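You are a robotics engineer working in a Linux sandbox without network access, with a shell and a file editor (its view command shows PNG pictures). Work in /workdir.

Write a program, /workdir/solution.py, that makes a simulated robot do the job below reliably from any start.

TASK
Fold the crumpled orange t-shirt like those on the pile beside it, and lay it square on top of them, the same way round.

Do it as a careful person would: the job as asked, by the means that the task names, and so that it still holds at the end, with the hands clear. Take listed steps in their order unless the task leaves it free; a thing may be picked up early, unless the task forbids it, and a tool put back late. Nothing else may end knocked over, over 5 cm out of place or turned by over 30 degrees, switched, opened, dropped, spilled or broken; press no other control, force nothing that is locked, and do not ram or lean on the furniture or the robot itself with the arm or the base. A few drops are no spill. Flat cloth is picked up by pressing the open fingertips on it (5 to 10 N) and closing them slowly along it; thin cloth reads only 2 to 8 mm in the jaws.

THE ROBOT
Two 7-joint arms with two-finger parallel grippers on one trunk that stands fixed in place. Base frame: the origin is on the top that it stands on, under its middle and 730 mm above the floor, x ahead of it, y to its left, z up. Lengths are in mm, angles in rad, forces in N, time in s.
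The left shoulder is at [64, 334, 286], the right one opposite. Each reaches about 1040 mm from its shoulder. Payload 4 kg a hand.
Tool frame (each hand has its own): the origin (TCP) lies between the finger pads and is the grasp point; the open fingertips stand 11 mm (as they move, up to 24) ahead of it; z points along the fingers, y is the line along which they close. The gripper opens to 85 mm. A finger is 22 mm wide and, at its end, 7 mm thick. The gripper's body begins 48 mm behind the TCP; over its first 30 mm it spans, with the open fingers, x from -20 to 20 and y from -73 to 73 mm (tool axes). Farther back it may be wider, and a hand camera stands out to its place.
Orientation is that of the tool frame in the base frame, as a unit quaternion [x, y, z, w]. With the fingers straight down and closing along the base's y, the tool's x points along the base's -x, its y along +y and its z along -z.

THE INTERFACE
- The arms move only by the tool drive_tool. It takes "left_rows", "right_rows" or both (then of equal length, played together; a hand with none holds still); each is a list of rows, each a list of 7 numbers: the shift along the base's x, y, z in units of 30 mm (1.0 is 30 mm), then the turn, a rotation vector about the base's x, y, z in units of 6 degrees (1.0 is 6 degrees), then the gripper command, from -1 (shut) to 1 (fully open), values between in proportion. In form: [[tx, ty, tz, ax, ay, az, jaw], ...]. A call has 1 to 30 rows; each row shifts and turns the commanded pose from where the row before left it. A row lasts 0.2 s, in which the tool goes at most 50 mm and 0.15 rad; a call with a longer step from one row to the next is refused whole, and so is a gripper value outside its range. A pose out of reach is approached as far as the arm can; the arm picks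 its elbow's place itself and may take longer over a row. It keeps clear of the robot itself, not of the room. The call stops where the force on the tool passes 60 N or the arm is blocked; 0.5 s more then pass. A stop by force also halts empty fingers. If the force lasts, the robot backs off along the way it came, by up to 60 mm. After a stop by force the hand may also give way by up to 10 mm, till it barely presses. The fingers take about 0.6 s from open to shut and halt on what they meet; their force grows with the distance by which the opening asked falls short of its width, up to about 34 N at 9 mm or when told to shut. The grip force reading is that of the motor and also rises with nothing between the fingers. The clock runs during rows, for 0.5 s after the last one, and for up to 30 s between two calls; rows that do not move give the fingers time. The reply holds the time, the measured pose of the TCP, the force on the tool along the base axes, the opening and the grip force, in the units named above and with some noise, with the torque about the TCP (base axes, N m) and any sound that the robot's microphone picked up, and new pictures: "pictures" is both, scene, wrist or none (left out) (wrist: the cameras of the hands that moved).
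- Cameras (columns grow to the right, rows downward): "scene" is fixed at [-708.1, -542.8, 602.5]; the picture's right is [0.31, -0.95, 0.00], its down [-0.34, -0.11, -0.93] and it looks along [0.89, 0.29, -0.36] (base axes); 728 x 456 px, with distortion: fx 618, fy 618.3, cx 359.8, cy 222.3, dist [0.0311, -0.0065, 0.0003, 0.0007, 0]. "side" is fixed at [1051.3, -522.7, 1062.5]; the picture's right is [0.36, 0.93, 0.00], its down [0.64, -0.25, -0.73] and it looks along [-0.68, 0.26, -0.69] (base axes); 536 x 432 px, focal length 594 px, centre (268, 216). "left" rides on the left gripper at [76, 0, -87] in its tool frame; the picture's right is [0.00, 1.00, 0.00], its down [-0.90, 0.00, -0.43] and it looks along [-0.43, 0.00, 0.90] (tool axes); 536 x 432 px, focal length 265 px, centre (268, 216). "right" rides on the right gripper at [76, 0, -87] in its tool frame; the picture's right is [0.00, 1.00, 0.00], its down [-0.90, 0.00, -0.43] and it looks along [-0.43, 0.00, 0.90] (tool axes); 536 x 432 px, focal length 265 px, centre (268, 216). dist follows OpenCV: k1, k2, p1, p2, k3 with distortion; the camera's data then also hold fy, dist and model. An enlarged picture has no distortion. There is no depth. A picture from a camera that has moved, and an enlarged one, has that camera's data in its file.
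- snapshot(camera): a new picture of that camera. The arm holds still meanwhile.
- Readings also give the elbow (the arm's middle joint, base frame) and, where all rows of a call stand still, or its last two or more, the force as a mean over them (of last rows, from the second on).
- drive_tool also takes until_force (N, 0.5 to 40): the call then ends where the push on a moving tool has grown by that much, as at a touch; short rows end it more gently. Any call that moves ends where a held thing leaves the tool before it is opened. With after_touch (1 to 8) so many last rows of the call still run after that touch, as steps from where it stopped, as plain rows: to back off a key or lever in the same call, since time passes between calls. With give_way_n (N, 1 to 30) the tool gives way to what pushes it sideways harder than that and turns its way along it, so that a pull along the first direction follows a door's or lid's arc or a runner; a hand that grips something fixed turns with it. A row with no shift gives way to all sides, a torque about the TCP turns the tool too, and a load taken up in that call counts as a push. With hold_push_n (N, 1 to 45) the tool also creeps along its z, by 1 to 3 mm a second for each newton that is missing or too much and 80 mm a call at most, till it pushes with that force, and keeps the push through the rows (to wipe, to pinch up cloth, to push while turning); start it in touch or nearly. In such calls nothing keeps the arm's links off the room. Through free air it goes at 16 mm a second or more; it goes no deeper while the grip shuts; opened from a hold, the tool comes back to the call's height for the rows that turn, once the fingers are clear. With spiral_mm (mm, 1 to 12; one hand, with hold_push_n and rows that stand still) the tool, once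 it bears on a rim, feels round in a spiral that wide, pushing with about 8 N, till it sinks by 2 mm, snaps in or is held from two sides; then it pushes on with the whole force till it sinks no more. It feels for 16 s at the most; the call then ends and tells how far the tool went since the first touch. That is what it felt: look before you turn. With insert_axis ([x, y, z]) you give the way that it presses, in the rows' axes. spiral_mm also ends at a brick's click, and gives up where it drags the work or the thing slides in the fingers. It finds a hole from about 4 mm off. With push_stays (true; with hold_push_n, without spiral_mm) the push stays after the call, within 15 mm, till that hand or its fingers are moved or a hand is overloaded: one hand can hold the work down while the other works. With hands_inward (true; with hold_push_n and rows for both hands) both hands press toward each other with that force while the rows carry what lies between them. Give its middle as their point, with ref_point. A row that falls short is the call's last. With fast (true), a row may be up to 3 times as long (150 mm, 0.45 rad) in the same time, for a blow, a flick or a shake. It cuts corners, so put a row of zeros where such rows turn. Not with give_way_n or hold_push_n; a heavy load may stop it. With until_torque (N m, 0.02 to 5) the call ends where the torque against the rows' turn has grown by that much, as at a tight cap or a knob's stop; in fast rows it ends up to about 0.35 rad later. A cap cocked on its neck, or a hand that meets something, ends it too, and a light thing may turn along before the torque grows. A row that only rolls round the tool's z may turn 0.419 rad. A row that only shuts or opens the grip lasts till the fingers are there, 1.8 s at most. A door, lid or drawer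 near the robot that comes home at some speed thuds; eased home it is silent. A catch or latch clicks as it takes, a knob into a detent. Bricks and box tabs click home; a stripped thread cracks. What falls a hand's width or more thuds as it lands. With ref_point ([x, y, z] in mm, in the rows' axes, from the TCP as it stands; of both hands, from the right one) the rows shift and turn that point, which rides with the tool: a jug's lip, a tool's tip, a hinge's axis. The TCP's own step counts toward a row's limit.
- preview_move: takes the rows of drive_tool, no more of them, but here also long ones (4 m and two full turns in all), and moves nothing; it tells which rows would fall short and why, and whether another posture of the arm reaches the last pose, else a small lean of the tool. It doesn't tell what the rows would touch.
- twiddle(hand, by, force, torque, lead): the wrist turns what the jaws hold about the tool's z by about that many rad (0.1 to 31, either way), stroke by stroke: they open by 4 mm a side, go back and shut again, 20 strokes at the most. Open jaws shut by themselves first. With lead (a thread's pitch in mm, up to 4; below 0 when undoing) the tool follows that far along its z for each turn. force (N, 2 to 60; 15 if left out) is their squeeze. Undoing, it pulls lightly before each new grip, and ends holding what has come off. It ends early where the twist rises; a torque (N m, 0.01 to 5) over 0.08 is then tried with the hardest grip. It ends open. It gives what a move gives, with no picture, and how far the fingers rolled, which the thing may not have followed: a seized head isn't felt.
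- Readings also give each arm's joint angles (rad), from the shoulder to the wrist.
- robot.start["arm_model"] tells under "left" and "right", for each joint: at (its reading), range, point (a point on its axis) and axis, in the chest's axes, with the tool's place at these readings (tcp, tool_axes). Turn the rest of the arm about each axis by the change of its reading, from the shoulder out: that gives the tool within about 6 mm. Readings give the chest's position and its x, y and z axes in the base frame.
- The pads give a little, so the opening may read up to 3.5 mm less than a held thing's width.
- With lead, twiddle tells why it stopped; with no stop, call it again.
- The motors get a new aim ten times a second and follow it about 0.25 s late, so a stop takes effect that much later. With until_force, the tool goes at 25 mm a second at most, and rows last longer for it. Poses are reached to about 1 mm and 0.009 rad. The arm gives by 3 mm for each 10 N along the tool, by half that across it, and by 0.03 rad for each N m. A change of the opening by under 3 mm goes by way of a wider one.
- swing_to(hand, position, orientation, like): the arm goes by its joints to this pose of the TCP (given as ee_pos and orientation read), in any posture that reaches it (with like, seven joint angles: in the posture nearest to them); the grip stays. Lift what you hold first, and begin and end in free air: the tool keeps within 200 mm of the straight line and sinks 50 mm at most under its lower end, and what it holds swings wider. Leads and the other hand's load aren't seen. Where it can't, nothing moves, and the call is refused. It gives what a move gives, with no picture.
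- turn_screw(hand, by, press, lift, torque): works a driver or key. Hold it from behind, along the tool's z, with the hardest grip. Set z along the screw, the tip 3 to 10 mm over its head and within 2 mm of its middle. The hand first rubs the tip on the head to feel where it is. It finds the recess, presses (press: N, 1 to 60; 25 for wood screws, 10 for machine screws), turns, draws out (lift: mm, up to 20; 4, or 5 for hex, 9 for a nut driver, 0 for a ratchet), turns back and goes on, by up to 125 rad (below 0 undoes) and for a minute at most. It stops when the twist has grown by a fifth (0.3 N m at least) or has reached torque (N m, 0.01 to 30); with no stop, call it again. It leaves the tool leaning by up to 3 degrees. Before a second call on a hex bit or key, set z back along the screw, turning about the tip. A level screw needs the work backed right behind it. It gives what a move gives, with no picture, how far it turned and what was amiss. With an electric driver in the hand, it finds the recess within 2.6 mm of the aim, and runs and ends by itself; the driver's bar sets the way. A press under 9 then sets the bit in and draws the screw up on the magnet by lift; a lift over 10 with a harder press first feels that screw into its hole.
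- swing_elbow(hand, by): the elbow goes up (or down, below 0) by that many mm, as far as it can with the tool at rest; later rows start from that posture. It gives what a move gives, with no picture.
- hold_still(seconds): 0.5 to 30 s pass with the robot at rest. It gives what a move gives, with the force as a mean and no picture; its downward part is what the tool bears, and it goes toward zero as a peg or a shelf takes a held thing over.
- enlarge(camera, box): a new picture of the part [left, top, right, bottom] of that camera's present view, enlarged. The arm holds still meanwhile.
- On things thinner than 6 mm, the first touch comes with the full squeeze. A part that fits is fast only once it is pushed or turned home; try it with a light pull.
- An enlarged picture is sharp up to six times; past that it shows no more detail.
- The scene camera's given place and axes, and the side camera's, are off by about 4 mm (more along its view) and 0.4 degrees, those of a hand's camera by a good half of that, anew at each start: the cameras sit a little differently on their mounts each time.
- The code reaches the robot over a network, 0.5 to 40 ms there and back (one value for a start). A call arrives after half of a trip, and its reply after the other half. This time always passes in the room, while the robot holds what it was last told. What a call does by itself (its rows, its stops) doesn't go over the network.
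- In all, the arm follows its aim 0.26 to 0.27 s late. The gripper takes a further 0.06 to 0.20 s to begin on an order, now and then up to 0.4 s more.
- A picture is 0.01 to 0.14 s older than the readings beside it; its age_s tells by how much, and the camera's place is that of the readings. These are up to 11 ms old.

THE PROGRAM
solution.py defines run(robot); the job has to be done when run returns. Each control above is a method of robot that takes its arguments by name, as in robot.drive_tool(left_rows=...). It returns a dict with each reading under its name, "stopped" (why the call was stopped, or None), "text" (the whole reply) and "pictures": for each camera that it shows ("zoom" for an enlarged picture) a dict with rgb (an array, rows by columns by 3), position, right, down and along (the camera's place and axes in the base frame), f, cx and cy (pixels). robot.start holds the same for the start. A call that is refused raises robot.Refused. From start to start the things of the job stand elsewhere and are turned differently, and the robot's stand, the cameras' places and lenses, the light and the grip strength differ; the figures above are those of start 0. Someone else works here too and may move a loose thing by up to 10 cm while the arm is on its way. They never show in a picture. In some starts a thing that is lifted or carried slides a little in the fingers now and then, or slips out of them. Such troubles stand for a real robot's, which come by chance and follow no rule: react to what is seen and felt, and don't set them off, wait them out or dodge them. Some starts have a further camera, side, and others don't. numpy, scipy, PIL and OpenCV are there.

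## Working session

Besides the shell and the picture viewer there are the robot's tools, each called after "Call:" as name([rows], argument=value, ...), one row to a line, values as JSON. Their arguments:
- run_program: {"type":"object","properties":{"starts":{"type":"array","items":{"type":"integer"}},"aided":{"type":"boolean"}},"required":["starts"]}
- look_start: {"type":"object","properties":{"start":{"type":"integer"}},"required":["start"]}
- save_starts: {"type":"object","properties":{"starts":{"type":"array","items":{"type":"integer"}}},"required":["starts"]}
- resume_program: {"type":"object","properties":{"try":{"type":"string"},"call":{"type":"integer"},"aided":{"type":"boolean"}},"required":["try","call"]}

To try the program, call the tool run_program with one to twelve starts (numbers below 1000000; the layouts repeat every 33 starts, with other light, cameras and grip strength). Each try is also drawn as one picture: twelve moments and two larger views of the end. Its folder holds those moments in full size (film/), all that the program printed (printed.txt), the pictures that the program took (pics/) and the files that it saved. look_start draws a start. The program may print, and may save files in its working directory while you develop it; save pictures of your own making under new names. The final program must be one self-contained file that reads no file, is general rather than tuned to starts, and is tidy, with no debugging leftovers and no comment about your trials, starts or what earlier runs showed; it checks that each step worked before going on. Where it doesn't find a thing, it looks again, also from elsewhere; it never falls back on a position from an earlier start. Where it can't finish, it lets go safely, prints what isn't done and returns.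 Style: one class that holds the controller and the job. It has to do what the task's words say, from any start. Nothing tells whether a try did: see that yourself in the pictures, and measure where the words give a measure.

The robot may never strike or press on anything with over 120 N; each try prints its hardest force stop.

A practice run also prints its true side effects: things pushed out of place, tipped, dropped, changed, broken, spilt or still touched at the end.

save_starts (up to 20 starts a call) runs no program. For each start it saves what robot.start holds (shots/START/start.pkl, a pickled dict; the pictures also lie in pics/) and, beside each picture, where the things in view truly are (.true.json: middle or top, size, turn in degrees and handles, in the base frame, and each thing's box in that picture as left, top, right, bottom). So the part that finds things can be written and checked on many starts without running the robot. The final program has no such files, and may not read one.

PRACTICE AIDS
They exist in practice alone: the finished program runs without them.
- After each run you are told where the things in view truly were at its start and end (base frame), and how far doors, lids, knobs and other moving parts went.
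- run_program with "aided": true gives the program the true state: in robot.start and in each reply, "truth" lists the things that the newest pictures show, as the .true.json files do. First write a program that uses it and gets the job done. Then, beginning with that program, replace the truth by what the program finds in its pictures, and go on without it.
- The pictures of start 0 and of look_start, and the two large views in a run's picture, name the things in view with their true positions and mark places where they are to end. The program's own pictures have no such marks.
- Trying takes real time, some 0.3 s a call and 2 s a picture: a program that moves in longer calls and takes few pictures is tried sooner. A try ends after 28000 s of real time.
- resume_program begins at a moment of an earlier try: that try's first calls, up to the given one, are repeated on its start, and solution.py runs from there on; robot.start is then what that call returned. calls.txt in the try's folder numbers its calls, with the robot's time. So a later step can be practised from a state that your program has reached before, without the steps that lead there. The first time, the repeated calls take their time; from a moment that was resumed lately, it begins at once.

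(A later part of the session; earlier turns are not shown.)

```bash
cd /workdir; ls -R runs/003_start11; cat runs/003_start11/calls.txt; head -c 5000 runs/003_start11/printed.txt
```

```text
runs/003_start11:
calls.txt
film
film.png
pics
printed.txt
solution.py

runs/003_start11/film:
00_0s.png
01_0s.png
02_6s.png
03_6s.png
04_14s.png
05_14s.png
06_20s.png
07_20s.png
08_28s.png
09_28s.png
10_28s.png
11_28s.png

runs/003_start11/pics:
000_left.json
000_left.png
000_right.json
000_right.png
000_scene.json
000_scene.png
000_side.json
000_side.png
001_left.json
001_left.png
001_right.json
001_right.png
007_right.json
007_right.png
007_scene.json
007_scene.png
008_side.json
008_side.png
009_left.json
009_left.png
012_left.json
012_left.png
1 2.2 s drive_tool
2 6.4 s drive_tool
3 10.6 s drive_tool
4 14.1 s drive_tool
5 19.8 s drive_tool
6 19.8 s snapshot
7 24.2 s drive_tool
8 27.7 s hold_still
9 27.8 s snapshot
   TRUTH {'name': 'orange junior crew t-shirt', 'centre': [444.0, -104.0, 26.0], 'corners': [[430.0, -223.0, 3.0], [586.0, -152.0, 8.0], [463.0, 23.0, 6.0], [319.0, -57.0, 30.0]], 'top_z': 81.0, 'own_corners': [[445.0, -45.0, 6.0], [477.0, -87.0, 2.0], [409.0, -100.0, 1.0], [578.0, -161.0, 7.0]], 'lies_open': 0.2, 'neck': [463.0, -156.0, 2.0]}
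[   5.7 real, t=2.2] move stop=None l: [531.2, 253.3, 279.7] F[0.0, 0.1, -0.6] w85.2 g0.2 r: [474.6, -104.3, 299.4] F[0.4, 0.3, 0.8] w85.3 g0.1
t: 2.2
left_ee_pos: [531.2, 253.3, 279.7]
left_orientation: [-0.001, 0.976, 0.0, -0.216]
left_wrist_force: [0.0, 0.1, -0.6]
left_moment: [-0.02, 0.01, -0.03]
left_width: 85.2
left_grasp_force: 0.2
left_joint angles: [-0.103, 0.845, -0.618, 0.867, 0.29, 1.944, 2.758]
left_elbow: [370.3, 369.2, 568.2]
right_ee_pos: [474.6, -104.3, 299.4]
right_orientation: [0.0, 0.976, 0.002, -0.217]
right_wrist_force: [0.4, 0.3, 0.8]
right_moment: [-0.01, 0.02, -0.01]
right_width: 85.3
right_grasp_force: 0.1
right_joint angles: [0.028, 0.902, -1.049, 0.904, 0.422, 1.948, 2.285]
right_elbow: [386.7, -328.8, 548.4]
left joints allow a turn about the tool's z of: [0.349, -6.283]
right joints allow a turn about the tool's z of: [6.109, -0.873]
chest position: [0.1, -0.1, 285.7]
chest axes: [[1.0, 0.0, 0.0], [0.0, 1.0, 0.0], [0.0, 0.0, 1.0]]
dict_keys(['stopped', 'text', 't', 'left_ee_pos', 'left_orientation', 'left_wrist_force', 'left_moment', 'left_width', 'left_grasp_force', 'left_joint angles', 'left_elbow', 'right_ee_pos', 'right_orientation', 'right_wrist_force', 'right_moment', 'right_width', 'right_grasp_force', 'right_joint angles', 'right_elbow', "left joints allow a turn about the tool's z of", "right joints allow a turn about the tool's z of", 'chest position', 'chest axes', 'truth', 'pictures'])
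[  12.6 real, t=6.4] move stop=None l: [296.0, 346.5, 349.1] F[-0.1, -0.5, 0.1] w85.2 g0.0 r: [443.2, -104.2, 120.1] F[0.4, -0.1, -0.2] w85.3 g0.0
[  74.5 real, t=10.6] move stop=None l: [295.9, 346.3, 349.2] F[-0.5, 0.9, 0.5] w85.2 g0.0 r: [445.3, -103.8, 29.1] F[1.4, -0.4, 1.6] w85.3 g0.6
[ 232.3 real, t=14.1] grip stop=None l: [295.9, 346.3, 349.3] F[-0.7, -0.1, 0.2] w85.2 g0.0 r: [446.3, -101.4, 33.6] F[-0.6, 1.0, 8.4] w12.9 g42.0
[ 479.7 real, t=19.8] move stop=None l: [295.9, 346.3, 349.2] F[0.1, 0.3, 0.4] w85.2 g0.1 r: [443.1, -106.6, 512.6] F[-0.3, -0.7, -0.4] w12.1 g42.1
   TRUTH {'name': 'orange junior crew t-shirt', 'centre': [438.0, -108.0, 482.0], 'corners': [[544.0, -156.0, 437.0], [544.0, -67.0, 475.0], [341.0, -36.0, 501.0], [361.0, -163.0, 423.0]], 'top_z': 561.0, 'own_corners': [[430.0, -94.0, 449.0], [472.0, -107.0, 474.0], [355.0, -122.0, 357.0], [544.0, -156.0, 437.0]], 'lies_open': 0.13, 'neck': [465.0, -125.0, 459.0]}
[ 482.7 real, t=19.8] snap side stop=None l: [295.9, 346.3, 349.2] F[0.1, 0.3, 0.4] w85.2 g0.1 r: [443.1, -106.6, 512.6] F[-0.3, -0.7, -0.4] w12.1 g42.1
[ 648.1 real, t=24.2] move stop=None l: [434.2, 234.0, 331.1] F[0.0, -0.7, 0.3] w85.2 g0.1 r: [443.2, -106.8, 512.5] F[-0.1, -0.2, -0.7] w12.1 g41.8
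t: 24.2
left_ee_pos: [434.2, 234.0, 331.1]
left_orientation: [0.58, 0.661, -0.337, 0.336]
left_wrist_force: [0.0, -0.7, 0.3]
left_moment: [-0.02, -0.01, -0.03]
left_width: 85.2
left_grasp_force: 0.1
left_joint angles: [-0.433, 1.81, -3.051, 1.859, 1.216, 2.049, 3.06]
left_elbow: [424.0, 518.5, 186.8]
left hand out of reach, approached as far as the arm can: row 15 (row 15: joint 3, 6, 7 at its end (1 is at the shoulder); short by 14.0 mm and 0.122 rad)
right_ee_pos: [443.2, -106.8, 512.5]
right_orientation: [0.001, 1.0, 0.0, 0.007]
right_wrist_force: [-0.1, -0.2, -0.7]
right_moment: [0.07, 0.01, -0.03]
right_width: 12.1
right_grasp_force: 41.8
right_joint angles: [0.48, 0.401, -0.11, 0.679, 0.058, 2.051, 2.587]
right_elbow: [206.8, -257.5, 671.5]
left joints allow a turn about the tool's z of: [0.0, -6.283]
chest position: [0.1, -0.1, 285.7]
chest axes: [[1.0, 0.0, 0.0], [0.0, 1.0, 0.0], [0.0, 0.0, 1.0]]
[ 756.0 real, t=24.2] snap left stop=None l: [434.2, 234.0, 331.1] F[0.0, -0.7, 0.3] w85.2 g0.1 r: [443.2, -106.8, 512.5] F[-0.1, -0.2, -0.7] w12.1 g41.8
   TRUTH {'name': 'orange junior crew t-shirt', 'centre': [438.0, -108.0, 482.0], 'corners': [[544.0, -155.0, 436.0], [544.0, -66.0, 475.0], [341.0, -36.0, 501.0], [361.0, -164.0, 423.0]], 'top_z': 561.0, 'own_corners': [[430.0, -94.0, 449.0], [472.0, -107.0, 473.0], [355.0, -124.0, 357.0], [544.0, -155.0, 436.0]], 'lies_open': 0.13, 'neck': [466.0, -125.0, 459.0]}
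```

View /workdir/runs/003_start11/film.png

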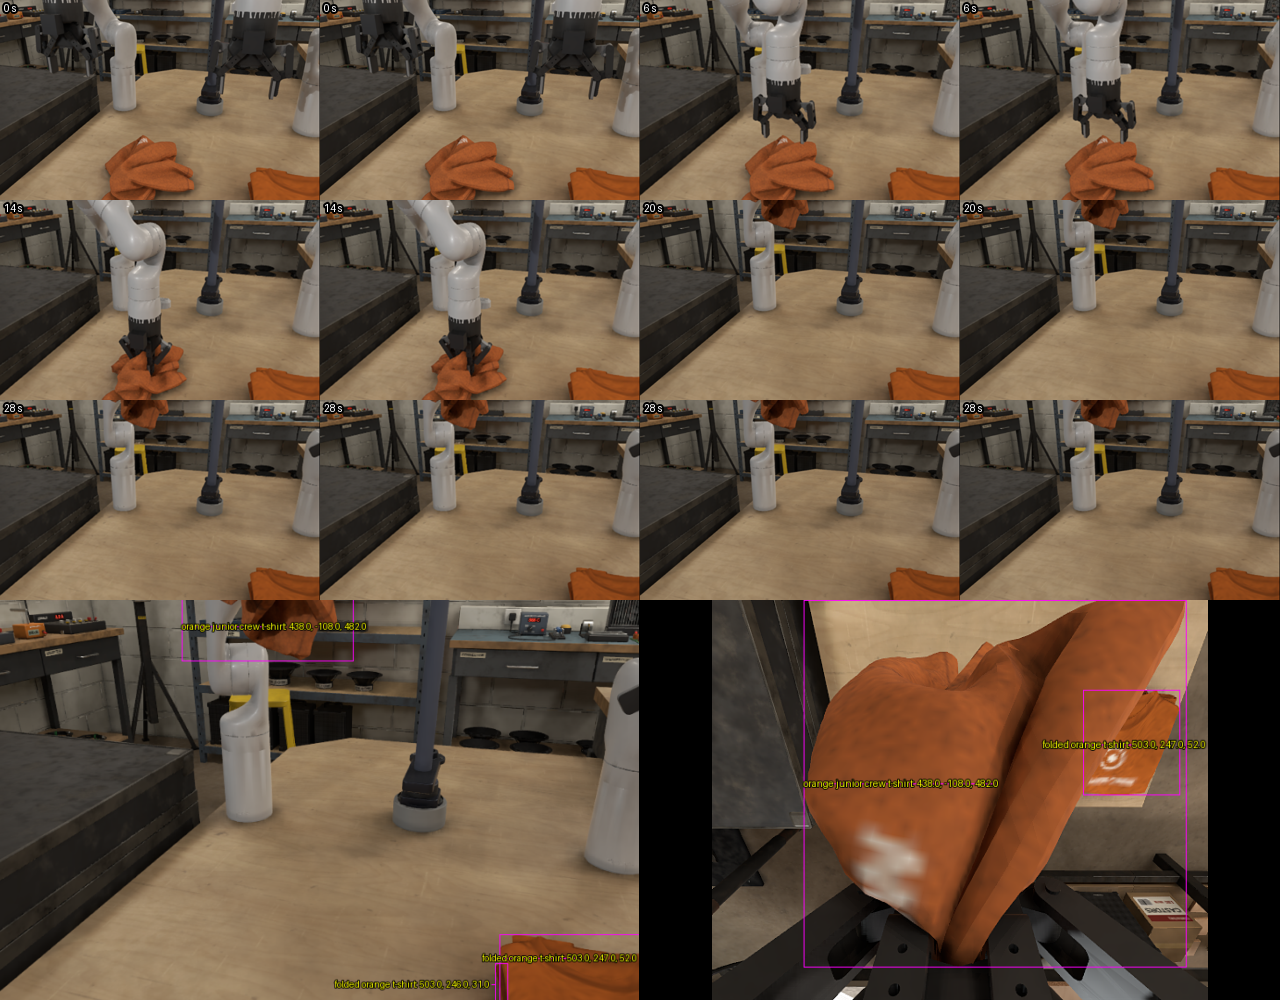

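```bash
cd /workdir; cat > dev/m.py <<'E'
import sys,cv2,numpy as np
# montage: out cols height files...
out,cols,H=sys.argv[1],int(sys.argv[2]),int(sys.argv[3])
ims=[]
for f in sys.argv[4:]:
    a=cv2.imread(f); a=cv2.resize(a,(int(a.shape[1]*H/a.shape[0]),H),interpolation=cv2.INTER_AREA if H<a.shape[0] else cv2.INTER_CUBIC)
    cv2.putText(a,f.split('/')[-1][:-4],(4,14),0,.5,(0,255,0),1); ims.append(a)
rows=[np.hstack(ims[i:i+cols]) for i in range(0,len(ims),cols)]
W=max(r.shape[1] for r in rows)
cv2.imwrite(out,np.vstack([np.pad(r,((0,0),(0,W-r.shape[1]),(0,0))) for r in rows]))
E
cd runs/003_start11/pics; python3 /workdir/dev/m.py /workdir/dev/o.png 2 640 001_left.png 001_right.png 008_side.png 012_left.png
```

```text
(no output)
```

View /workdir/dev/o.png

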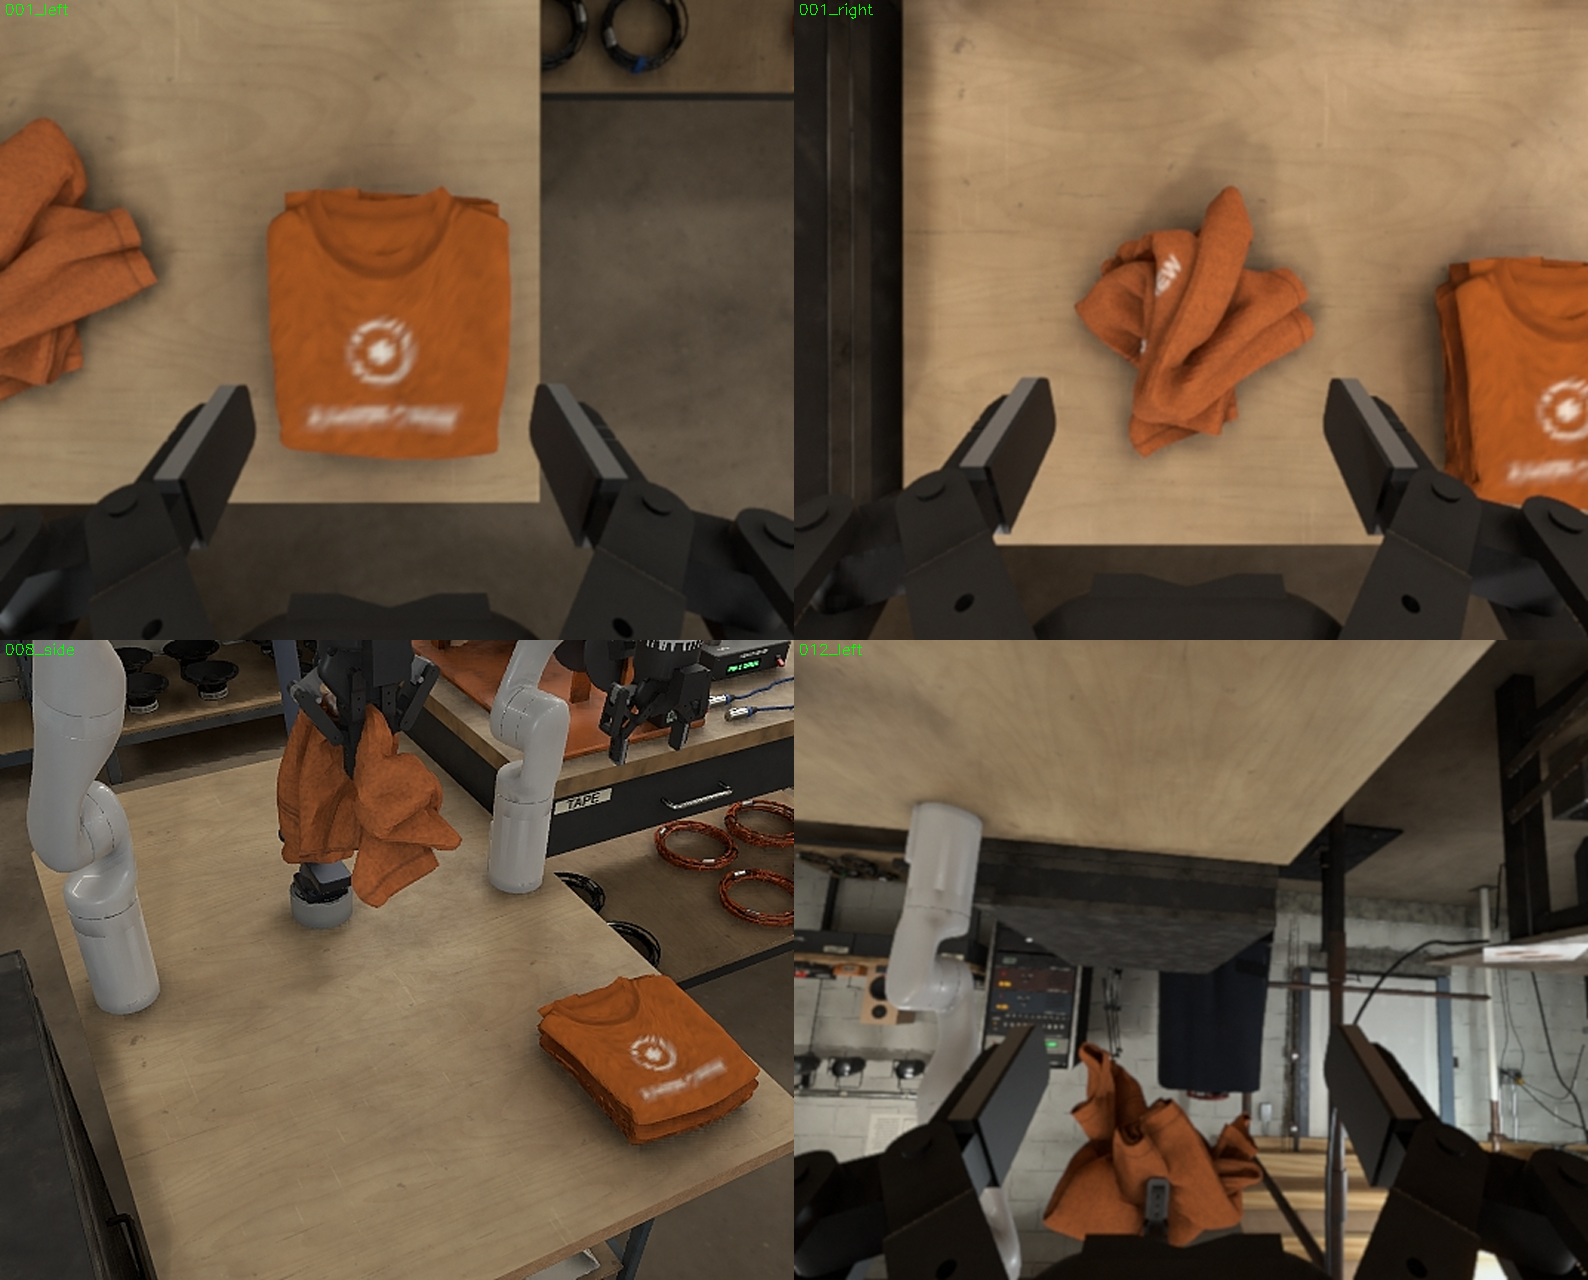

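```bash
cd /workdir; cat > dev/lib0.py <<'E'
import time, pickle, json
import numpy as np, cv2
from scipy.spatial.transform import Rotation as Rot

def tool(az, tilt=0.0, roll=0.0):
    """fingers lean by tilt from straight down toward azimuth az; the camera is on the outer/upper side"""
    return Rot.from_euler('z', az, degrees=True) * Rot.from_euler('y', -tilt, degrees=True) * Rot.from_quat([1, 0, 0, 0]) * Rot.from_euler('z', roll, degrees=True)
CAM = np.array([76., 0, -87])
def view(eye, at):
    d = np.array(at, float) - eye; az = np.degrees(np.arctan2(d[1], d[0])); t = np.degrees(np.arctan2(np.hypot(d[0], d[1]), -d[2]))
    R = tool(az, t + 25.5); return np.array(eye, float) - R.apply(CAM), R

class Dev:
    def __init__(s, robot):
        s.r = robot; s.last = robot.start; s.t0 = time.time(); s.n = 0
        print('wall', time.strftime('%H:%M:%S', time.gmtime()))
        s.jaw = {h: (1.0 if robot.start[h + '_width'] > 60 else -1.0) for h in ('left', 'right')}
    def pos(s, h): return np.array(s.last[h + '_ee_pos'], float)
    def rot(s, h): return Rot.from_quat(s.last[h + '_orientation'])
    def log(s, tag):
        L = s.last
        print(f"[{time.time()-s.t0:6.1f} t={L['t']}] {tag} stop={L.get('stopped')}", *[f"\n     {h[0]}: {L.get(h+'_ee_pos')} F{L.get(h+'_wrist_force')} w{L.get(h+'_width')} g{L.get(h+'_grasp_force')} q{L.get(h+'_joint angles')}" for h in ('left', 'right')], flush=True)
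        for l in L['text'].split('\n'):
            if not l.startswith(('t:', 'left_', 'right_', 'chest', 'left joints', 'right joints')): print('     !', l[:250])
    def truth(s):
        for t in s.last.get('truth', []):
            if 'crew' in t['name']: print('   TRUTH', {k: v for k, v in t.items() if k != 'name'}); return t
    def drive(s, **k):
        s.last = s.r.drive_tool(**k); return s.last
    def swing(s, h, p, R, like=None):
        k = {} if like is None else {'like': list(map(float, like))}
        s.last = s.r.swing_to(hand=h, position=[float(x) for x in p], orientation=[float(x) for x in R.as_quat()], **k); s.log('swing')
    def move(s, step=48., turn=0.145, pictures=None, jaw=None, rest=0, **goal):
        extra = {k: goal.pop(k) for k in list(goal) if k not in ('left', 'right')}
        D = {}
        for h, g in goal.items():
            p, R = g if isinstance(g, tuple) else (g, None)
            dp = np.zeros(3) if p is None else np.array(p, float) - s.pos(h)
            dr = np.zeros(3) if R is None else (R * s.rot(h).inv()).as_rotvec()
            D[h] = dp, dr
            if jaw is not None: s.jaw[h] = jaw
        n = max(1, *[int(np.ceil(max(np.linalg.norm(a) / step, np.linalg.norm(b) / turn))) for a, b in D.values()])
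        left = n
        while left > 0:
            m = min(30, left); left -= m
            k = {h + '_rows': [list(a / n / 30) + list(np.degrees(b) / n / 6) + [s.jaw[h]]] * m + [[0] * 6 + [s.jaw[h]]] * (rest if left == 0 else 0) for h, (a, b) in D.items()}
            if pictures and left == 0: k['pictures'] = pictures
            s.drive(**k, **extra)
            if s.last['stopped']: break
        s.log(f'move n={n}')
    def grip(s, h, j, n=1, **extra):
        js = np.linspace(s.jaw[h], j, n + 1)[1:]; s.jaw[h] = j
        s.drive(**{h + '_rows': [[0] * 6 + [float(x)] for x in js]}, **extra); s.log('grip')
    def snap(s, cam):
        r = s.r.snapshot(camera=cam); s.last = {**s.last, **r}; return r['pictures'][cam]
E
cat > dev/e2.py <<'E'
def run(robot):
    d = Dev(robot); t = d.truth(); c = np.array(t['centre'])
    var = {345: 0, 365: 1, 369: 2, 412: 3, 330: 4}.get(int(c[0]), 0); print('variant', var)
    d.swing('left', [400, 330, 450], tool(0, 25), [0, .3, 0, 1.2, 0, 1.2, 0])
    d.swing('right', [400, -100, 500], tool(30, 25), [0, .3, 0, 1.2, 0, 1.2, 0])
    d.snap('right'); d.snap('left')
    tip = np.array(t['own_corners'][3], float)
    if var == 3: tip = np.array(t['corners'][np.argmax([p[1] for p in t['corners']])], float)
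    u = (tip - c)[:2]; u /= np.linalg.norm(u); az = np.degrees(np.arctan2(u[1], u[0]))
    g = tip[:2] - u * (15 if var != 1 else 25)
    jaw = {0: 0.0, 1: 0.2, 2: 0.0, 3: 0.2, 4: -0.2}[var]
    d.move(left=view([420, 500, 560], [400, 0, 400]), right=([*g, 110], tool(az)), jaw=jaw, pictures='wrist')
    if var in (0, 3):
        d.move(right=[*g, 40])
        d.move(right=[*g, 0], step=10, until_force=4)
        d.grip('right', -1, 3, hold_push_n=6)
    elif var == 1:
        d.move(right=[*g, 20])
        d.grip('right', -1, 1, hold_push_n=6)
    else:
        d.move(right=[*g, 21 if var == 2 else 19])
        d.grip('right', -1, 1)
    d.move(right=([400, -20, 830], tool(40, 80)), fast=True, step=(60, 90, 120, 75, 75)[var], turn=.3, rest=2, pictures='both')
    d.truth(); d.snap('left'); d.snap('side'); d.truth()
    d.move(left=view([620, 420, 330], [400, 0, 350]), fast=True, step=100, turn=.3, pictures='wrist')
    d.truth(); print('wall', time.strftime('%H:%M:%S', time.gmtime()))
E
cat dev/lib0.py dev/e2.py > solution.py
```

```text
(no output)
```

Call:
run_program(starts=[4,8,9,10,12], aided=true)

```text
start 4: the program ran to its end; ended at 29 s after 12 calls; force stops 0; side effects: crew tee is still touched; picture: runs/004_start4/film.png
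truly, at the start (base frame, mm): orange junior crew t-shirt middle [345.0, -110.0, 26.0], its own corners (two of the hem, then the upper outer ends) [[324.0, -54.0, 6.0], [370.0, -82.0, 2.0], [311.0, -118.0, 1.0], [491.0, -114.0, 7.0]], the middle of its top edge [382.0, -151.0, 2.0], 20% lying open; folded orange t-shirt middle [403.0, 247.0, 52.0], turned 90.0 degrees; folded orange t-shirt middle [403.0, 246.0, 31.0], turned 91.0 degrees; folded orange t-shirt middle [400.0, 254.0, 10.0], turned 89.0 degrees
truly, at the end (base frame, mm): orange junior crew t-shirt middle [414.0, -14.0, 517.0], its own corners (two of the hem, then the upper outer ends) [[394.0, -28.0, 430.0], [449.0, 8.0, 265.0], [391.0, -63.0, 310.0], [412.0, -13.0, 840.0]], the middle of its top edge [494.0, -11.0, 566.0], 13% lying open; folded orange t-shirt middle [403.0, 247.0, 52.0], turned 90.0 degrees; folded orange t-shirt middle [403.0, 246.0, 31.0], turned 91.0 degrees; folded orange t-shirt middle [400.0, 254.0, 10.0], turned 89.0 degrees
0 q[1.681, -1.201, 1.59, 1.475, -0.501, 1.595, 1.552] 
     r: [474.5, -114.2, 41.9] F[-0.1, -0.3, 0.0] w42.5 g0.0 q[0.346, 0.738, -0.201, 1.761, 0.216, 0.668, -0.689]
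[  79.3 t=21.9] move n=5 stop=stopped in row 3 (right hand): the force on the tool changed by as much as was asked; the commanded pose now lies on the row's line, as far along as the tool got 
     l: [416.7, 403.2, 495.5] F[-0.3, -0.9, 0.1] w42.7 g0.0 q[1.682, -1.203, 1.59, 1.475, -0.501, 1.595, 1.552] 
     r: [475.7, -112.5, 24.6] F[-0.6, 0.1, 2.4] w42.5 g0.0 q[0.354, 0.771, -0.19, 1.766, 0.222, 0.627, -0.695]
     ! stopped in row 3 (right hand): the force on the tool changed by as much as was asked; the commanded pose now lies on the row's line, as far along as the tool got
[ 157.0 t=24.0] grip stop=None 
     l: [416.6, 403.2, 495.5] F[-0.1, -0.1, 0.1] w42.7 g0.0 q[1.682, -1.203, 1.59, 1.475, -0.501, 1.595, 1.552] 
     r: [476.2, -112.0, 26.4] F[0.1, 0.7, 6.4] w2.8 g40.6 q[0.356, 0.766, -0.188, 1.772, 0.222, 0.62, -0.7]
[ 296.4 t=27.8] move n=14 stop=None 
     l: [416.7, 403.2, 495.4] F[-0.7, 0.4, -0.6] w42.7 g0.1 q[1.682, -1.203, 1.59, 1.475, -0.501, 1.595, 1.552] 
     r: [399.4, -23.0, 826.9] F[0.4, -0.2, -0.3] w2.8 g40.7 q[0.518, -0.237, -0.15, 1.164, -0.054, 0.82, 0.009]
   TRUTH {'centre': [428.0, -9.0, 518.0], 'corners': [[527.0, -31.0, 411.0], [551.0, 30.0, 377.0], [364.0, 62.0, 335.0], [336.0, -57.0, 348.0]], 'top_z': 844.0, 'own_corners': [[421.0, -14.0, 428.0], [465.0, 4.0, 267.0], [422.0, -41.0, 309.0], [412.0, -13.0, 841.0]], 'lies_open': 0.12, 'neck': [509.0, -12.0, 572.0]}
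   TRUTH {'centre': [425.0, -11.0, 518.0], 'corners': [[522.0, -32.0, 409.0], [553.0, 20.0, 384.0], [370.0, 62.0, 329.0], [331.0, -65.0, 349.0]], 'top_z': 844.0, 'own_corners': [[415.0, -18.0, 428.0], [462.0, -1.0, 267.0], [414.0, -48.0, 309.0], [412.0, -13.0, 841.0]], 'lies_open': 0.12, 'neck': [506.0, -14.0, 571.0]}
[ 360.2 t=29.3] move n=3 stop=None 
     l: [568.0, 322.4, 307.5] F[-0.3, 0.2, 0.4] w42.7 g0.1 q[2.442, -1.737, 1.71, 0.764, -0.429, 2.025, 1.581] 
     r: [399.4, -22.6, 826.4] F[0.2, -0.5, 0.5] w2.8 g41.2 q[0.517, -0.237, -0.154, 1.166, -0.052, 0.82, 0.005]
   TRUTH {'centre': [414.0, -14.0, 517.0], 'corners': [[508.0, -22.0, 399.0], [533.0, 27.0, 372.0], [351.0, 56.0, 331.0], [317.0, -81.0, 349.0]], 'top_z': 843.0, 'own_corners': [[394.0, -28.0, 430.0], [449.0, 7.0, 265.0], [392.0, -63.0, 310.0], [412.0, -13.0, 840.0]], 'lies_open': 0.13, 'neck': [494.0, -10.0, 566.0]}
wall 04:53:39

start 8: the program ran to its end; ended at 26 s after 11 calls; force stops 0; side effects: crew tee is still touched; picture: runs/004_start8/film.png
truly, at the start (base frame, mm): orange junior crew t-shirt middle [365.0, -78.0, 26.0], its own corners (two of the hem, then the upper outer ends) [[367.0, -19.0, 6.0], [398.0, -62.0, 2.0], [330.0, -73.0, 1.0], [498.0, -137.0, 7.0]], the middle of its top edge [383.0, -130.0, 2.0], 20% lying open; folded orange t-shirt middle [403.0, 247.0, 52.0], turned 90.0 degrees; folded orange t-shirt middle [403.0, 246.0, 31.0], turned 91.0 degrees; folded orange t-shirt middle [400.0, 254.0, 10.0], turned 89.0 degrees
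truly, at the end (base frame, mm): orange junior crew t-shirt middle [425.0, -11.0, 528.0], its own corners (two of the hem, then the upper outer ends) [[408.0, -41.0, 440.0], [467.0, 14.0, 274.0], [437.0, -65.0, 319.0], [410.0, -12.0, 850.0]], the middle of its top edge [498.0, 8.0, 581.0], 13% lying open; folded orange t-shirt middle [403.0, 247.0, 52.0], turned 90.0 degrees; folded orange t-shirt middle [403.0, 246.0, 31.0], turned 91.0 degrees; folded orange t-shirt middle [400.0, 254.0, 10.0], turned 89.0 degrees
 
     l: [400.1, 330.3, 449.8] F[-0.5, 1.2, 0.0] w85.4 g0.1 q[-0.087, -0.248, -0.054, 1.702, -0.026, 1.25, 0.037] 
     r: [400.4, -99.8, 500.3] F[-0.5, -1.4, 0.3] w85.1 g0.1 q[0.185, -0.052, -0.403, 1.377, 0.012, 1.377, -0.068]
[  40.7 t=19.0] move n=14 stop=None 
     l: [415.7, 402.1, 496.3] F[0.5, -0.9, 0.4] w51.3 g0.0 q[1.679, -1.196, 1.595, 1.48, -0.508, 1.595, 1.553] 
     r: [475.0, -127.6, 108.3] F[0.4, -0.5, -0.3] w51.2 g0.0 q[0.29, 0.607, -0.236, 1.74, 0.176, 0.813, -1.019]
[  54.6 t=19.9] move n=2 stop=None 
     l: [415.3, 402.3, 496.4] F[-0.7, -0.1, 0.0] w51.3 g0.0 q[1.677, -1.196, 1.595, 1.482, -0.508, 1.593, 1.552] 
     r: [475.4, -124.8, 22.7] F[-0.3, -0.3, 3.7] w51.3 g0.9 q[0.332, 0.763, -0.182, 1.799, 0.213, 0.59, -1.051]
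[  95.7 t=21.3] grip stop=None 
     l: [415.3, 402.4, 496.4] F[0.5, 0.1, 0.0] w51.3 g0.0 q[1.677, -1.196, 1.595, 1.48, -0.508, 1.593, 1.552] 
     r: [476.3, -123.9, 26.3] F[1.6, 1.7, 6.9] w3.7 g28.0 q[0.34, 0.754, -0.173, 1.801, 0.213, 0.59, -1.063]
[ 222.5 t=24.2] move n=10 stop=None 
     l: [415.4, 402.3, 496.4] F[-0.3, -0.4, -0.4] w51.3 g0.0 q[1.677, -1.196, 1.593, 1.48, -0.508, 1.593, 1.552] 
     r: [398.7, -19.7, 825.9] F[-0.4, -0.3, -1.0] w3.7 g27.6 q[0.703, -0.234, -0.075, 1.171, 0.119, 0.815, -0.11]
   TRUTH {'centre': [421.0, -3.0, 528.0], 'corners': [[351.0, -63.0, 355.0], [486.0, -47.0, 415.0], [529.0, 31.0, 382.0], [343.0, 74.0, 345.0]], 'top_z': 851.0, 'own_corners': [[413.0, -33.0, 440.0], [441.0, 38.0, 272.0], [442.0, -52.0, 318.0], [410.0, -12.0, 851.0]], 'lies_open': 0.13, 'neck': [497.0, 17.0, 582.0]}
   TRUTH {'centre': [426.0, -6.0, 528.0], 'corners': [[359.0, -70.0, 355.0], [489.0, -54.0, 407.0], [535.0, 29.0, 384.0], [349.0, 65.0, 343.0]], 'top_z': 851.0, 'own_corners': [[420.0, -37.0, 440.0], [449.0, 30.0, 273.0], [451.0, -58.0, 320.0], [410.0, -12.0, 851.0]], 'lies_open': 0.13, 'neck': [498.0, 18.0, 582.0]}
[ 257.2 t=25.8] move n=3 stop=None 
     l: [569.2, 322.8, 302.1] F[0.4, 0.2, -0.6] w51.3 g0.0 q[2.449, -1.74, 1.726, 0.747, -0.435, 2.039, 1.587] 
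     r: [398.7, -19.8, 825.6] F[-0.2, -0.5, -0.4] w3.7 g28.3 q[0.712, -0.234, -0.063, 1.171, 0.105, 0.817, -0.096]
   TRUTH {'centre': [425.0, -11.0, 528.0], 'corners': [[344.0, -77.0, 358.0], [534.0, -8.0, 395.0], [530.0, 31.0, 362.0], [359.0, 53.0, 344.0]], 'top_z': 850.0, 'own_corners': [[408.0, -40.0, 440.0], [467.0, 14.0, 274.0], [437.0, -64.0, 319.0], [410.0, -12.0, 850.0]], 'lies_open': 0.13, 'neck': [498.0, 8.0, 581.0]}
wall 04:51:59

start 9: the program ran to its end; ended at 26 s after 11 calls; force stops 0; side effects: crew tee is still touched; picture: runs/004_start9/film.png
truly, at the start (base frame, mm): orange junior crew t-shirt middle [369.0, -88.0, 26.0], its own corners (two of the hem, then the upper outer ends) [[328.0, -45.0, 6.0], [381.0, -53.0, 2.0], [341.0, -109.0, 1.0], [505.0, -36.0, 7.0]], the middle of its top edge [419.0, -112.0, 2.0], 20% lying open; folded orange t-shirt middle [403.0, 247.0, 52.0], turned 90.0 degrees; folded orange t-shirt middle [403.0, 246.0, 31.0], turned 91.0 degrees; folded orange t-shirt middle [400.0, 254.0, 10.0], turned 89.0 degrees
truly, at the end (base frame, mm): orange junior crew t-shirt middle [430.0, -21.0, 513.0], its own corners (two of the hem, then the upper outer ends) [[395.0, -26.0, 426.0], [469.0, 3.0, 257.0], [444.0, -70.0, 303.0], [413.0, -24.0, 837.0]], the middle of its top edge [502.0, -13.0, 563.0], 12% lying open; folded orange t-shirt middle [403.0, 247.0, 52.0], turned 90.0 degrees; folded orange t-shirt middle [403.0, 246.0, 31.0], turned 91.0 degrees; folded orange t-shirt middle [400.0, 254.0, 10.0], turned 89.0 degrees
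 stop=None 
     l: [400.1, 329.7, 450.0] F[0.3, -0.1, -0.2] w85.6 g0.1 q[-0.096, -0.246, -0.061, 1.7, -0.03, 1.251, 0.037] 
     r: [399.8, -99.9, 499.5] F[0.8, -0.8, 0.1] w85.3 g0.2 q[0.199, -0.056, -0.384, 1.384, 0.007, 1.372, -0.065]
[  39.5 t=19.1] move n=14 stop=None 
     l: [415.9, 404.5, 497.2] F[-0.7, -0.4, 0.1] w42.7 g0.1 q[1.682, -1.201, 1.59, 1.47, -0.503, 1.602, 1.545] 
     r: [491.5, -41.6, 112.7] F[0.2, -0.1, 0.0] w42.9 g0.1 q[0.403, 0.717, -0.307, 1.515, 0.244, 0.948, -0.417]
[  56.6 t=20.1] move n=2 stop=None 
     l: [415.5, 404.4, 497.3] F[0.0, 0.3, -0.5] w42.7 g0.0 q[1.681, -1.199, 1.59, 1.471, -0.503, 1.6, 1.545] 
     r: [491.7, -38.4, 23.5] F[-0.7, 0.9, 8.8] w43.7 g1.5 q[0.431, 0.857, -0.26, 1.578, 0.281, 0.74, -0.449]
[  96.4 t=21.2] grip stop=None 
     l: [415.6, 404.5, 497.2] F[-0.2, 0.2, -0.3] w42.7 g0.1 q[1.681, -1.199, 1.59, 1.471, -0.503, 1.6, 1.545] 
     r: [491.7, -35.7, 25.9] F[-1.9, 3.1, 13.9] w3.2 g26.7 q[0.433, 0.852, -0.262, 1.581, 0.281, 0.735, -0.449]
[ 205.2 t=23.8] move n=7 stop=None 
     l: [415.7, 404.5, 497.2] F[0.6, 0.7, 0.9] w42.7 g0.0 q[1.681, -1.199, 1.59, 1.471, -0.503, 1.6, 1.545] 
     r: [401.5, -31.8, 822.7] F[0.0, 0.1, -0.8] w3.2 g26.9 q[0.337, -0.255, -0.223, 1.176, -0.185, 0.834, 0.096]
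   TRUTH {'centre': [392.0, -23.0, 514.0], 'corners': [[408.0, -94.0, 387.0], [491.0, -28.0, 612.0], [338.0, 77.0, 335.0], [277.0, -48.0, 355.0]], 'top_z': 840.0, 'own_corners': [[346.0, -30.0, 434.0], [404.0, 3.0, 255.0], [359.0, -82.0, 306.0], [412.0, -24.0, 837.0]], 'lies_open': 0.13, 'neck': [472.0, -32.0, 555.0]}
   TRUTH {'centre': [394.0, -23.0, 514.0], 'corners': [[411.0, -95.0, 387.0], [492.0, -27.0, 612.0], [341.0, 78.0, 335.0], [281.0, -47.0, 353.0]], 'top_z': 840.0, 'own_corners': [[349.0, -29.0, 433.0], [405.0, 0.0, 256.0], [363.0, -82.0, 305.0], [412.0, -24.0, 837.0]], 'lies_open': 0.13, 'neck': [474.0, -32.0, 555.0]}
[ 254.0 t=25.6] move n=3 stop=None 
     l: [563.5, 318.1, 305.3] F[0.4, -0.2, 1.2] w42.7 g0.0 q[2.431, -1.73, 1.738, 0.801, -0.438, 2.009, 1.606] 
     r: [401.9, -31.6, 822.3] F[0.4, 0.4, -0.1] w3.2 g26.9 q[0.337, -0.253, -0.225, 1.175, -0.183, 0.836, 0.094]
   TRUTH {'centre': [430.0, -21.0, 513.0], 'corners': [[484.0, -83.0, 400.0], [538.0, 5.0, 346.0], [372.0, 60.0, 331.0], [354.0, -65.0, 339.0]], 'top_z': 839.0, 'own_corners': [[395.0, -26.0, 426.0], [469.0, 3.0, 257.0], [444.0, -70.0, 303.0], [413.0, -24.0, 837.0]], 'lies_open': 0.12, 'neck': [502.0, -13.0, 563.0]}
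wall 04:51:52

start 10: the program ran to its end; ended at 33 s after 12 calls; force stops 0; side effects: crew tee is still touched; picture: runs/004_start10/film.png
truly, at the start (base frame, mm): orange junior crew t-shirt middle [412.0, -115.0, 26.0], its own corners (two of the hem, then the upper outer ends) [[396.0, -58.0, 6.0], [439.0, -89.0, 2.0], [378.0, -121.0, 1.0], [558.0, -131.0, 7.0]], the middle of its top edge [446.0, -159.0, 2.0], 20% lying open; folded orange t-shirt middle [403.0, 247.0, 52.0], turned 90.0 degrees; folded orange t-shirt middle [403.0, 246.0, 31.0], turned 91.0 degrees; folded orange t-shirt middle [400.0, 254.0, 10.0], turned 89.0 degrees
truly, at the end (base frame, mm): orange junior crew t-shirt middle [412.0, -6.0, 548.0], its own corners (two of the hem, then the upper outer ends) [[439.0, 18.0, 741.0], [491.0, 25.0, 633.0], [383.0, 38.0, 346.0], [453.0, 67.0, 422.0]], the middle of its top edge [423.0, -31.0, 358.0], 9% lying open; folded orange t-shirt middle [403.0, 247.0, 52.0], turned 90.0 degrees; folded orange t-shirt middle [403.0, 246.0, 31.0], turned 91.0 degrees; folded orange t-shirt middle [400.0, 254.0, 10.0], turned 89.0 degrees
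0.0] w51.1 g0.1 q[1.686, -1.302, 1.454, 1.482, -0.396, 1.532, 1.443] 
     r: [396.3, -3.0, 39.7] F[0.3, -0.1, 0.2] w51.3 g0.1 q[0.517, 0.773, -0.393, 1.756, 0.428, 0.698, 0.569]
[ 101.1 t=21.7] move n=4 stop=stopped in row 3 (right hand): the force on the tool changed by as much as was asked; the commanded pose now lies on the row's line, as far along as the tool got 
     l: [415.2, 403.0, 495.8] F[0.0, -0.1, 0.5] w51.1 g0.1 q[1.686, -1.302, 1.454, 1.482, -0.396, 1.532, 1.443] 
     r: [396.5, -1.7, 24.5] F[0.6, -0.6, 3.3] w51.4 g0.2 q[0.527, 0.803, -0.377, 1.759, 0.442, 0.665, 0.557]
     ! stopped in row 3 (right hand): the force on the tool changed by as much as was asked; the commanded pose now lies on the row's line, as far along as the tool got
[ 355.2 t=28.2] grip stop=None 
     l: [415.1, 403.0, 495.8] F[-0.2, -0.6, 0.8] w51.1 g0.1 q[1.686, -1.302, 1.454, 1.482, -0.396, 1.532, 1.443] 
     r: [396.2, -2.1, 27.9] F[-0.1, -1.2, 5.6] w7.5 g6.5 q[0.524, 0.796, -0.382, 1.759, 0.438, 0.672, 0.56]
[ 524.3 t=31.5] move n=11 stop=None 
     l: [415.2, 403.0, 495.8] F[0.3, -0.8, -0.7] w51.1 g0.1 q[1.686, -1.302, 1.454, 1.482, -0.396, 1.532, 1.443] 
     r: [399.4, -20.9, 828.3] F[-1.0, 1.0, -1.0] w5.7 g3.0 q[-0.405, -0.328, -0.532, 1.159, -0.771, 0.956, 0.435]
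   TRUTH {'centre': [415.0, 9.0, 549.0], 'corners': [[377.0, -51.0, 367.0], [473.0, -7.0, 422.0], [445.0, 88.0, 440.0], [365.0, 76.0, 570.0]], 'top_z': 840.0, 'own_corners': [[439.0, 21.0, 742.0], [492.0, 34.0, 634.0], [406.0, 70.0, 352.0], [447.0, 79.0, 425.0]], 'lies_open': 0.08, 'neck': [427.0, -2.0, 359.0]}
   TRUTH {'centre': [414.0, 9.0, 549.0], 'corners': [[378.0, -53.0, 367.0], [472.0, -5.0, 422.0], [440.0, 88.0, 440.0], [364.0, 78.0, 570.0]], 'top_z': 840.0, 'own_corners': [[439.0, 21.0, 742.0], [492.0, 34.0, 634.0], [404.0, 69.0, 351.0], [443.0, 79.0, 425.0]], 'lies_open': 0.08, 'neck': [426.0, -1.0, 359.0]}
[ 559.7 t=33.0] move n=3 stop=None 
     l: [567.2, 321.7, 303.0] F[-0.5, 0.5, 0.4] w51.1 g0.1 q[2.449, -1.78, 1.59, 0.752, -0.328, 2.016, 1.527] 
     r: [399.3, -20.9, 828.2] F[-0.2, -0.6, -1.6] w5.7 g3.1 q[-0.405, -0.328, -0.534, 1.159, -0.771, 0.955, 0.435]
   TRUTH {'centre': [412.0, -6.0, 548.0], 'corners': [[435.0, -61.0, 397.0], [491.0, 34.0, 639.0], [366.0, 72.0, 568.0], [381.0, -86.0, 370.0]], 'top_z': 840.0, 'own_corners': [[439.0, 18.0, 741.0], [491.0, 25.0, 633.0], [383.0, 38.0, 346.0], [453.0, 67.0, 422.0]], 'lies_open': 0.09, 'neck': [423.0, -31.0, 358.0]}
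wall 04:56:59

start 12: the program ran to its end; ended at 27 s after 11 calls; force stops 0; side effects: crew tee is still touched; picture: runs/004_start12/film.png
truly, at the start (base frame, mm): orange junior crew t-shirt middle [330.0, -20.0, 26.0], its own corners (two of the hem, then the upper outer ends) [[305.0, 34.0, 6.0], [353.0, 10.0, 2.0], [297.0, -31.0, 1.0], [476.0, -14.0, 7.0]], the middle of its top edge [370.0, -59.0, 2.0], 20% lying open; folded orange t-shirt middle [403.0, 247.0, 52.0], turned 90.0 degrees; folded orange t-shirt middle [403.0, 246.0, 31.0], turned 91.0 degrees; folded orange t-shirt middle [400.0, 254.0, 10.0], turned 89.0 degrees
truly, at the end (base frame, mm): orange junior crew t-shirt middle [417.0, -19.0, 513.0], its own corners (two of the hem, then the upper outer ends) [[384.0, -40.0, 428.0], [454.0, 16.0, 259.0], [416.0, -64.0, 305.0], [415.0, -15.0, 836.0]], the middle of its top edge [480.0, 7.0, 561.0], 13% lying open; folded orange t-shirt middle [403.0, 247.0, 52.0], turned 90.0 degrees; folded orange t-shirt middle [403.0, 246.0, 31.0], turned 91.0 degrees; folded orange t-shirt middle [400.0, 254.0, 10.0], turned 89.0 degrees
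p=None 
     l: [400.2, 329.7, 449.6] F[0.1, -0.7, -0.3] w85.1 g0.0 q[-0.059, -0.248, -0.038, 1.703, -0.017, 1.248, 0.026] 
     r: [399.8, -100.3, 500.0] F[-0.3, -0.4, -1.0] w85.2 g0.1 q[0.166, -0.052, -0.417, 1.379, 0.007, 1.379, -0.066]
[  39.3 t=18.9] move n=14 stop=None 
     l: [414.9, 404.2, 496.4] F[0.1, 0.9, 0.4] w33.9 g0.0 q[1.676, -1.201, 1.59, 1.478, -0.504, 1.595, 1.552] 
     r: [463.0, -16.3, 111.0] F[-0.4, -0.2, 0.7] w34.1 g0.1 q[0.482, 0.702, -0.295, 1.55, 0.239, 0.927, -0.81]
[  73.8 t=20.5] move n=2 stop=None 
     l: [414.8, 404.1, 496.5] F[0.0, -0.5, 0.1] w33.9 g0.1 q[1.677, -1.203, 1.592, 1.478, -0.506, 1.597, 1.548] 
     r: [462.0, -8.0, 24.1] F[-0.5, 2.5, 14.4] w33.7 g3.1 q[0.52, 0.838, -0.246, 1.618, 0.278, 0.7, -0.848]
[ 129.7 t=22.2] grip stop=None 
     l: [414.8, 404.0, 496.5] F[0.7, 0.5, -0.6] w33.9 g0.1 q[1.677, -1.203, 1.592, 1.478, -0.506, 1.597, 1.548] 
     r: [462.7, -6.7, 26.0] F[0.2, 3.0, 14.9] w3.5 g44.5 q[0.524, 0.836, -0.244, 1.613, 0.276, 0.707, -0.853]
[ 252.9 t=25.5] move n=11 stop=None 
     l: [415.0, 404.3, 496.2] F[0.0, 0.0, -1.2] w33.9 g0.0 q[1.679, -1.203, 1.592, 1.477, -0.506, 1.597, 1.548] 
     r: [397.3, -28.1, 824.4] F[-0.1, 0.3, -0.8] w3.5 g45.0 q[0.642, -0.244, -0.093, 1.169, 0.063, 0.836, -0.068]
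   TRUTH {'centre': [433.0, -17.0, 514.0], 'corners': [[367.0, -84.0, 343.0], [553.0, -10.0, 388.0], [552.0, 7.0, 374.0], [350.0, 29.0, 350.0]], 'top_z': 840.0, 'own_corners': [[415.0, -29.0, 424.0], [470.0, 4.0, 261.0], [458.0, -57.0, 307.0], [414.0, -15.0, 837.0]], 'lies_open': 0.11, 'neck': [491.0, 6.0, 565.0]}
   TRUTH {'centre': [433.0, -19.0, 514.0], 'corners': [[365.0, -88.0, 344.0], [553.0, -13.0, 388.0], [555.0, 4.0, 375.0], [354.0, 27.0, 350.0]], 'top_z': 840.0, 'own_corners': [[414.0, -31.0, 425.0], [474.0, 0.0, 262.0], [456.0, -60.0, 307.0], [414.0, -15.0, 837.0]], 'lies_open': 0.12, 'neck': [492.0, 4.0, 566.0]}
[ 297.4 t=27.0] move n=3 stop=None 
     l: [570.5, 317.6, 300.2] F[0.8, 0.7, 0.0] w33.9 g0.1 q[2.459, -1.738, 1.733, 0.742, -0.435, 2.039, 1.593] 
     r: [398.1, -27.5, 823.8] F[0.5, -0.5, -0.9] w3.5 g44.5 q[0.651, -0.243, -0.08, 1.171, 0.051, 0.834, -0.056]
   TRUTH {'centre': [417.0, -19.0, 513.0], 'corners': [[331.0, -98.0, 350.0], [526.0, -10.0, 378.0], [505.0, 35.0, 326.0], [349.0, 46.0, 327.0]], 'top_z': 840.0, 'own_corners': [[384.0, -40.0, 428.0], [454.0, 16.0, 259.0], [418.0, -64.0, 305.0], [415.0, -15.0, 836.0]], 'lies_open': 0.13, 'neck': [481.0, 7.0, 561.0]}
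wall 04:52:34
```

```bash
cd /workdir; ls runs/004_start4/pics | grep png | tr '\n' ' '; cd runs; python3 ../dev/m.py ../dev/o.png 3 520 $(ls 004_start4/pics/*right.png | sed -n 2,3p) $(ls 004_start4/pics/*side.png | tail -1) $(ls 004_start4/pics/*left.png | tail -2) $(ls 004_start10/pics/*left.png | tail -2 | head -1)
```

```text
000_left.png 000_right.png 000_scene.png 000_side.png 005_right.png 006_left.png 007_left.png 007_right.png 012_right.png 012_scene.png 013_left.png 014_side.png 015_left.png 
```

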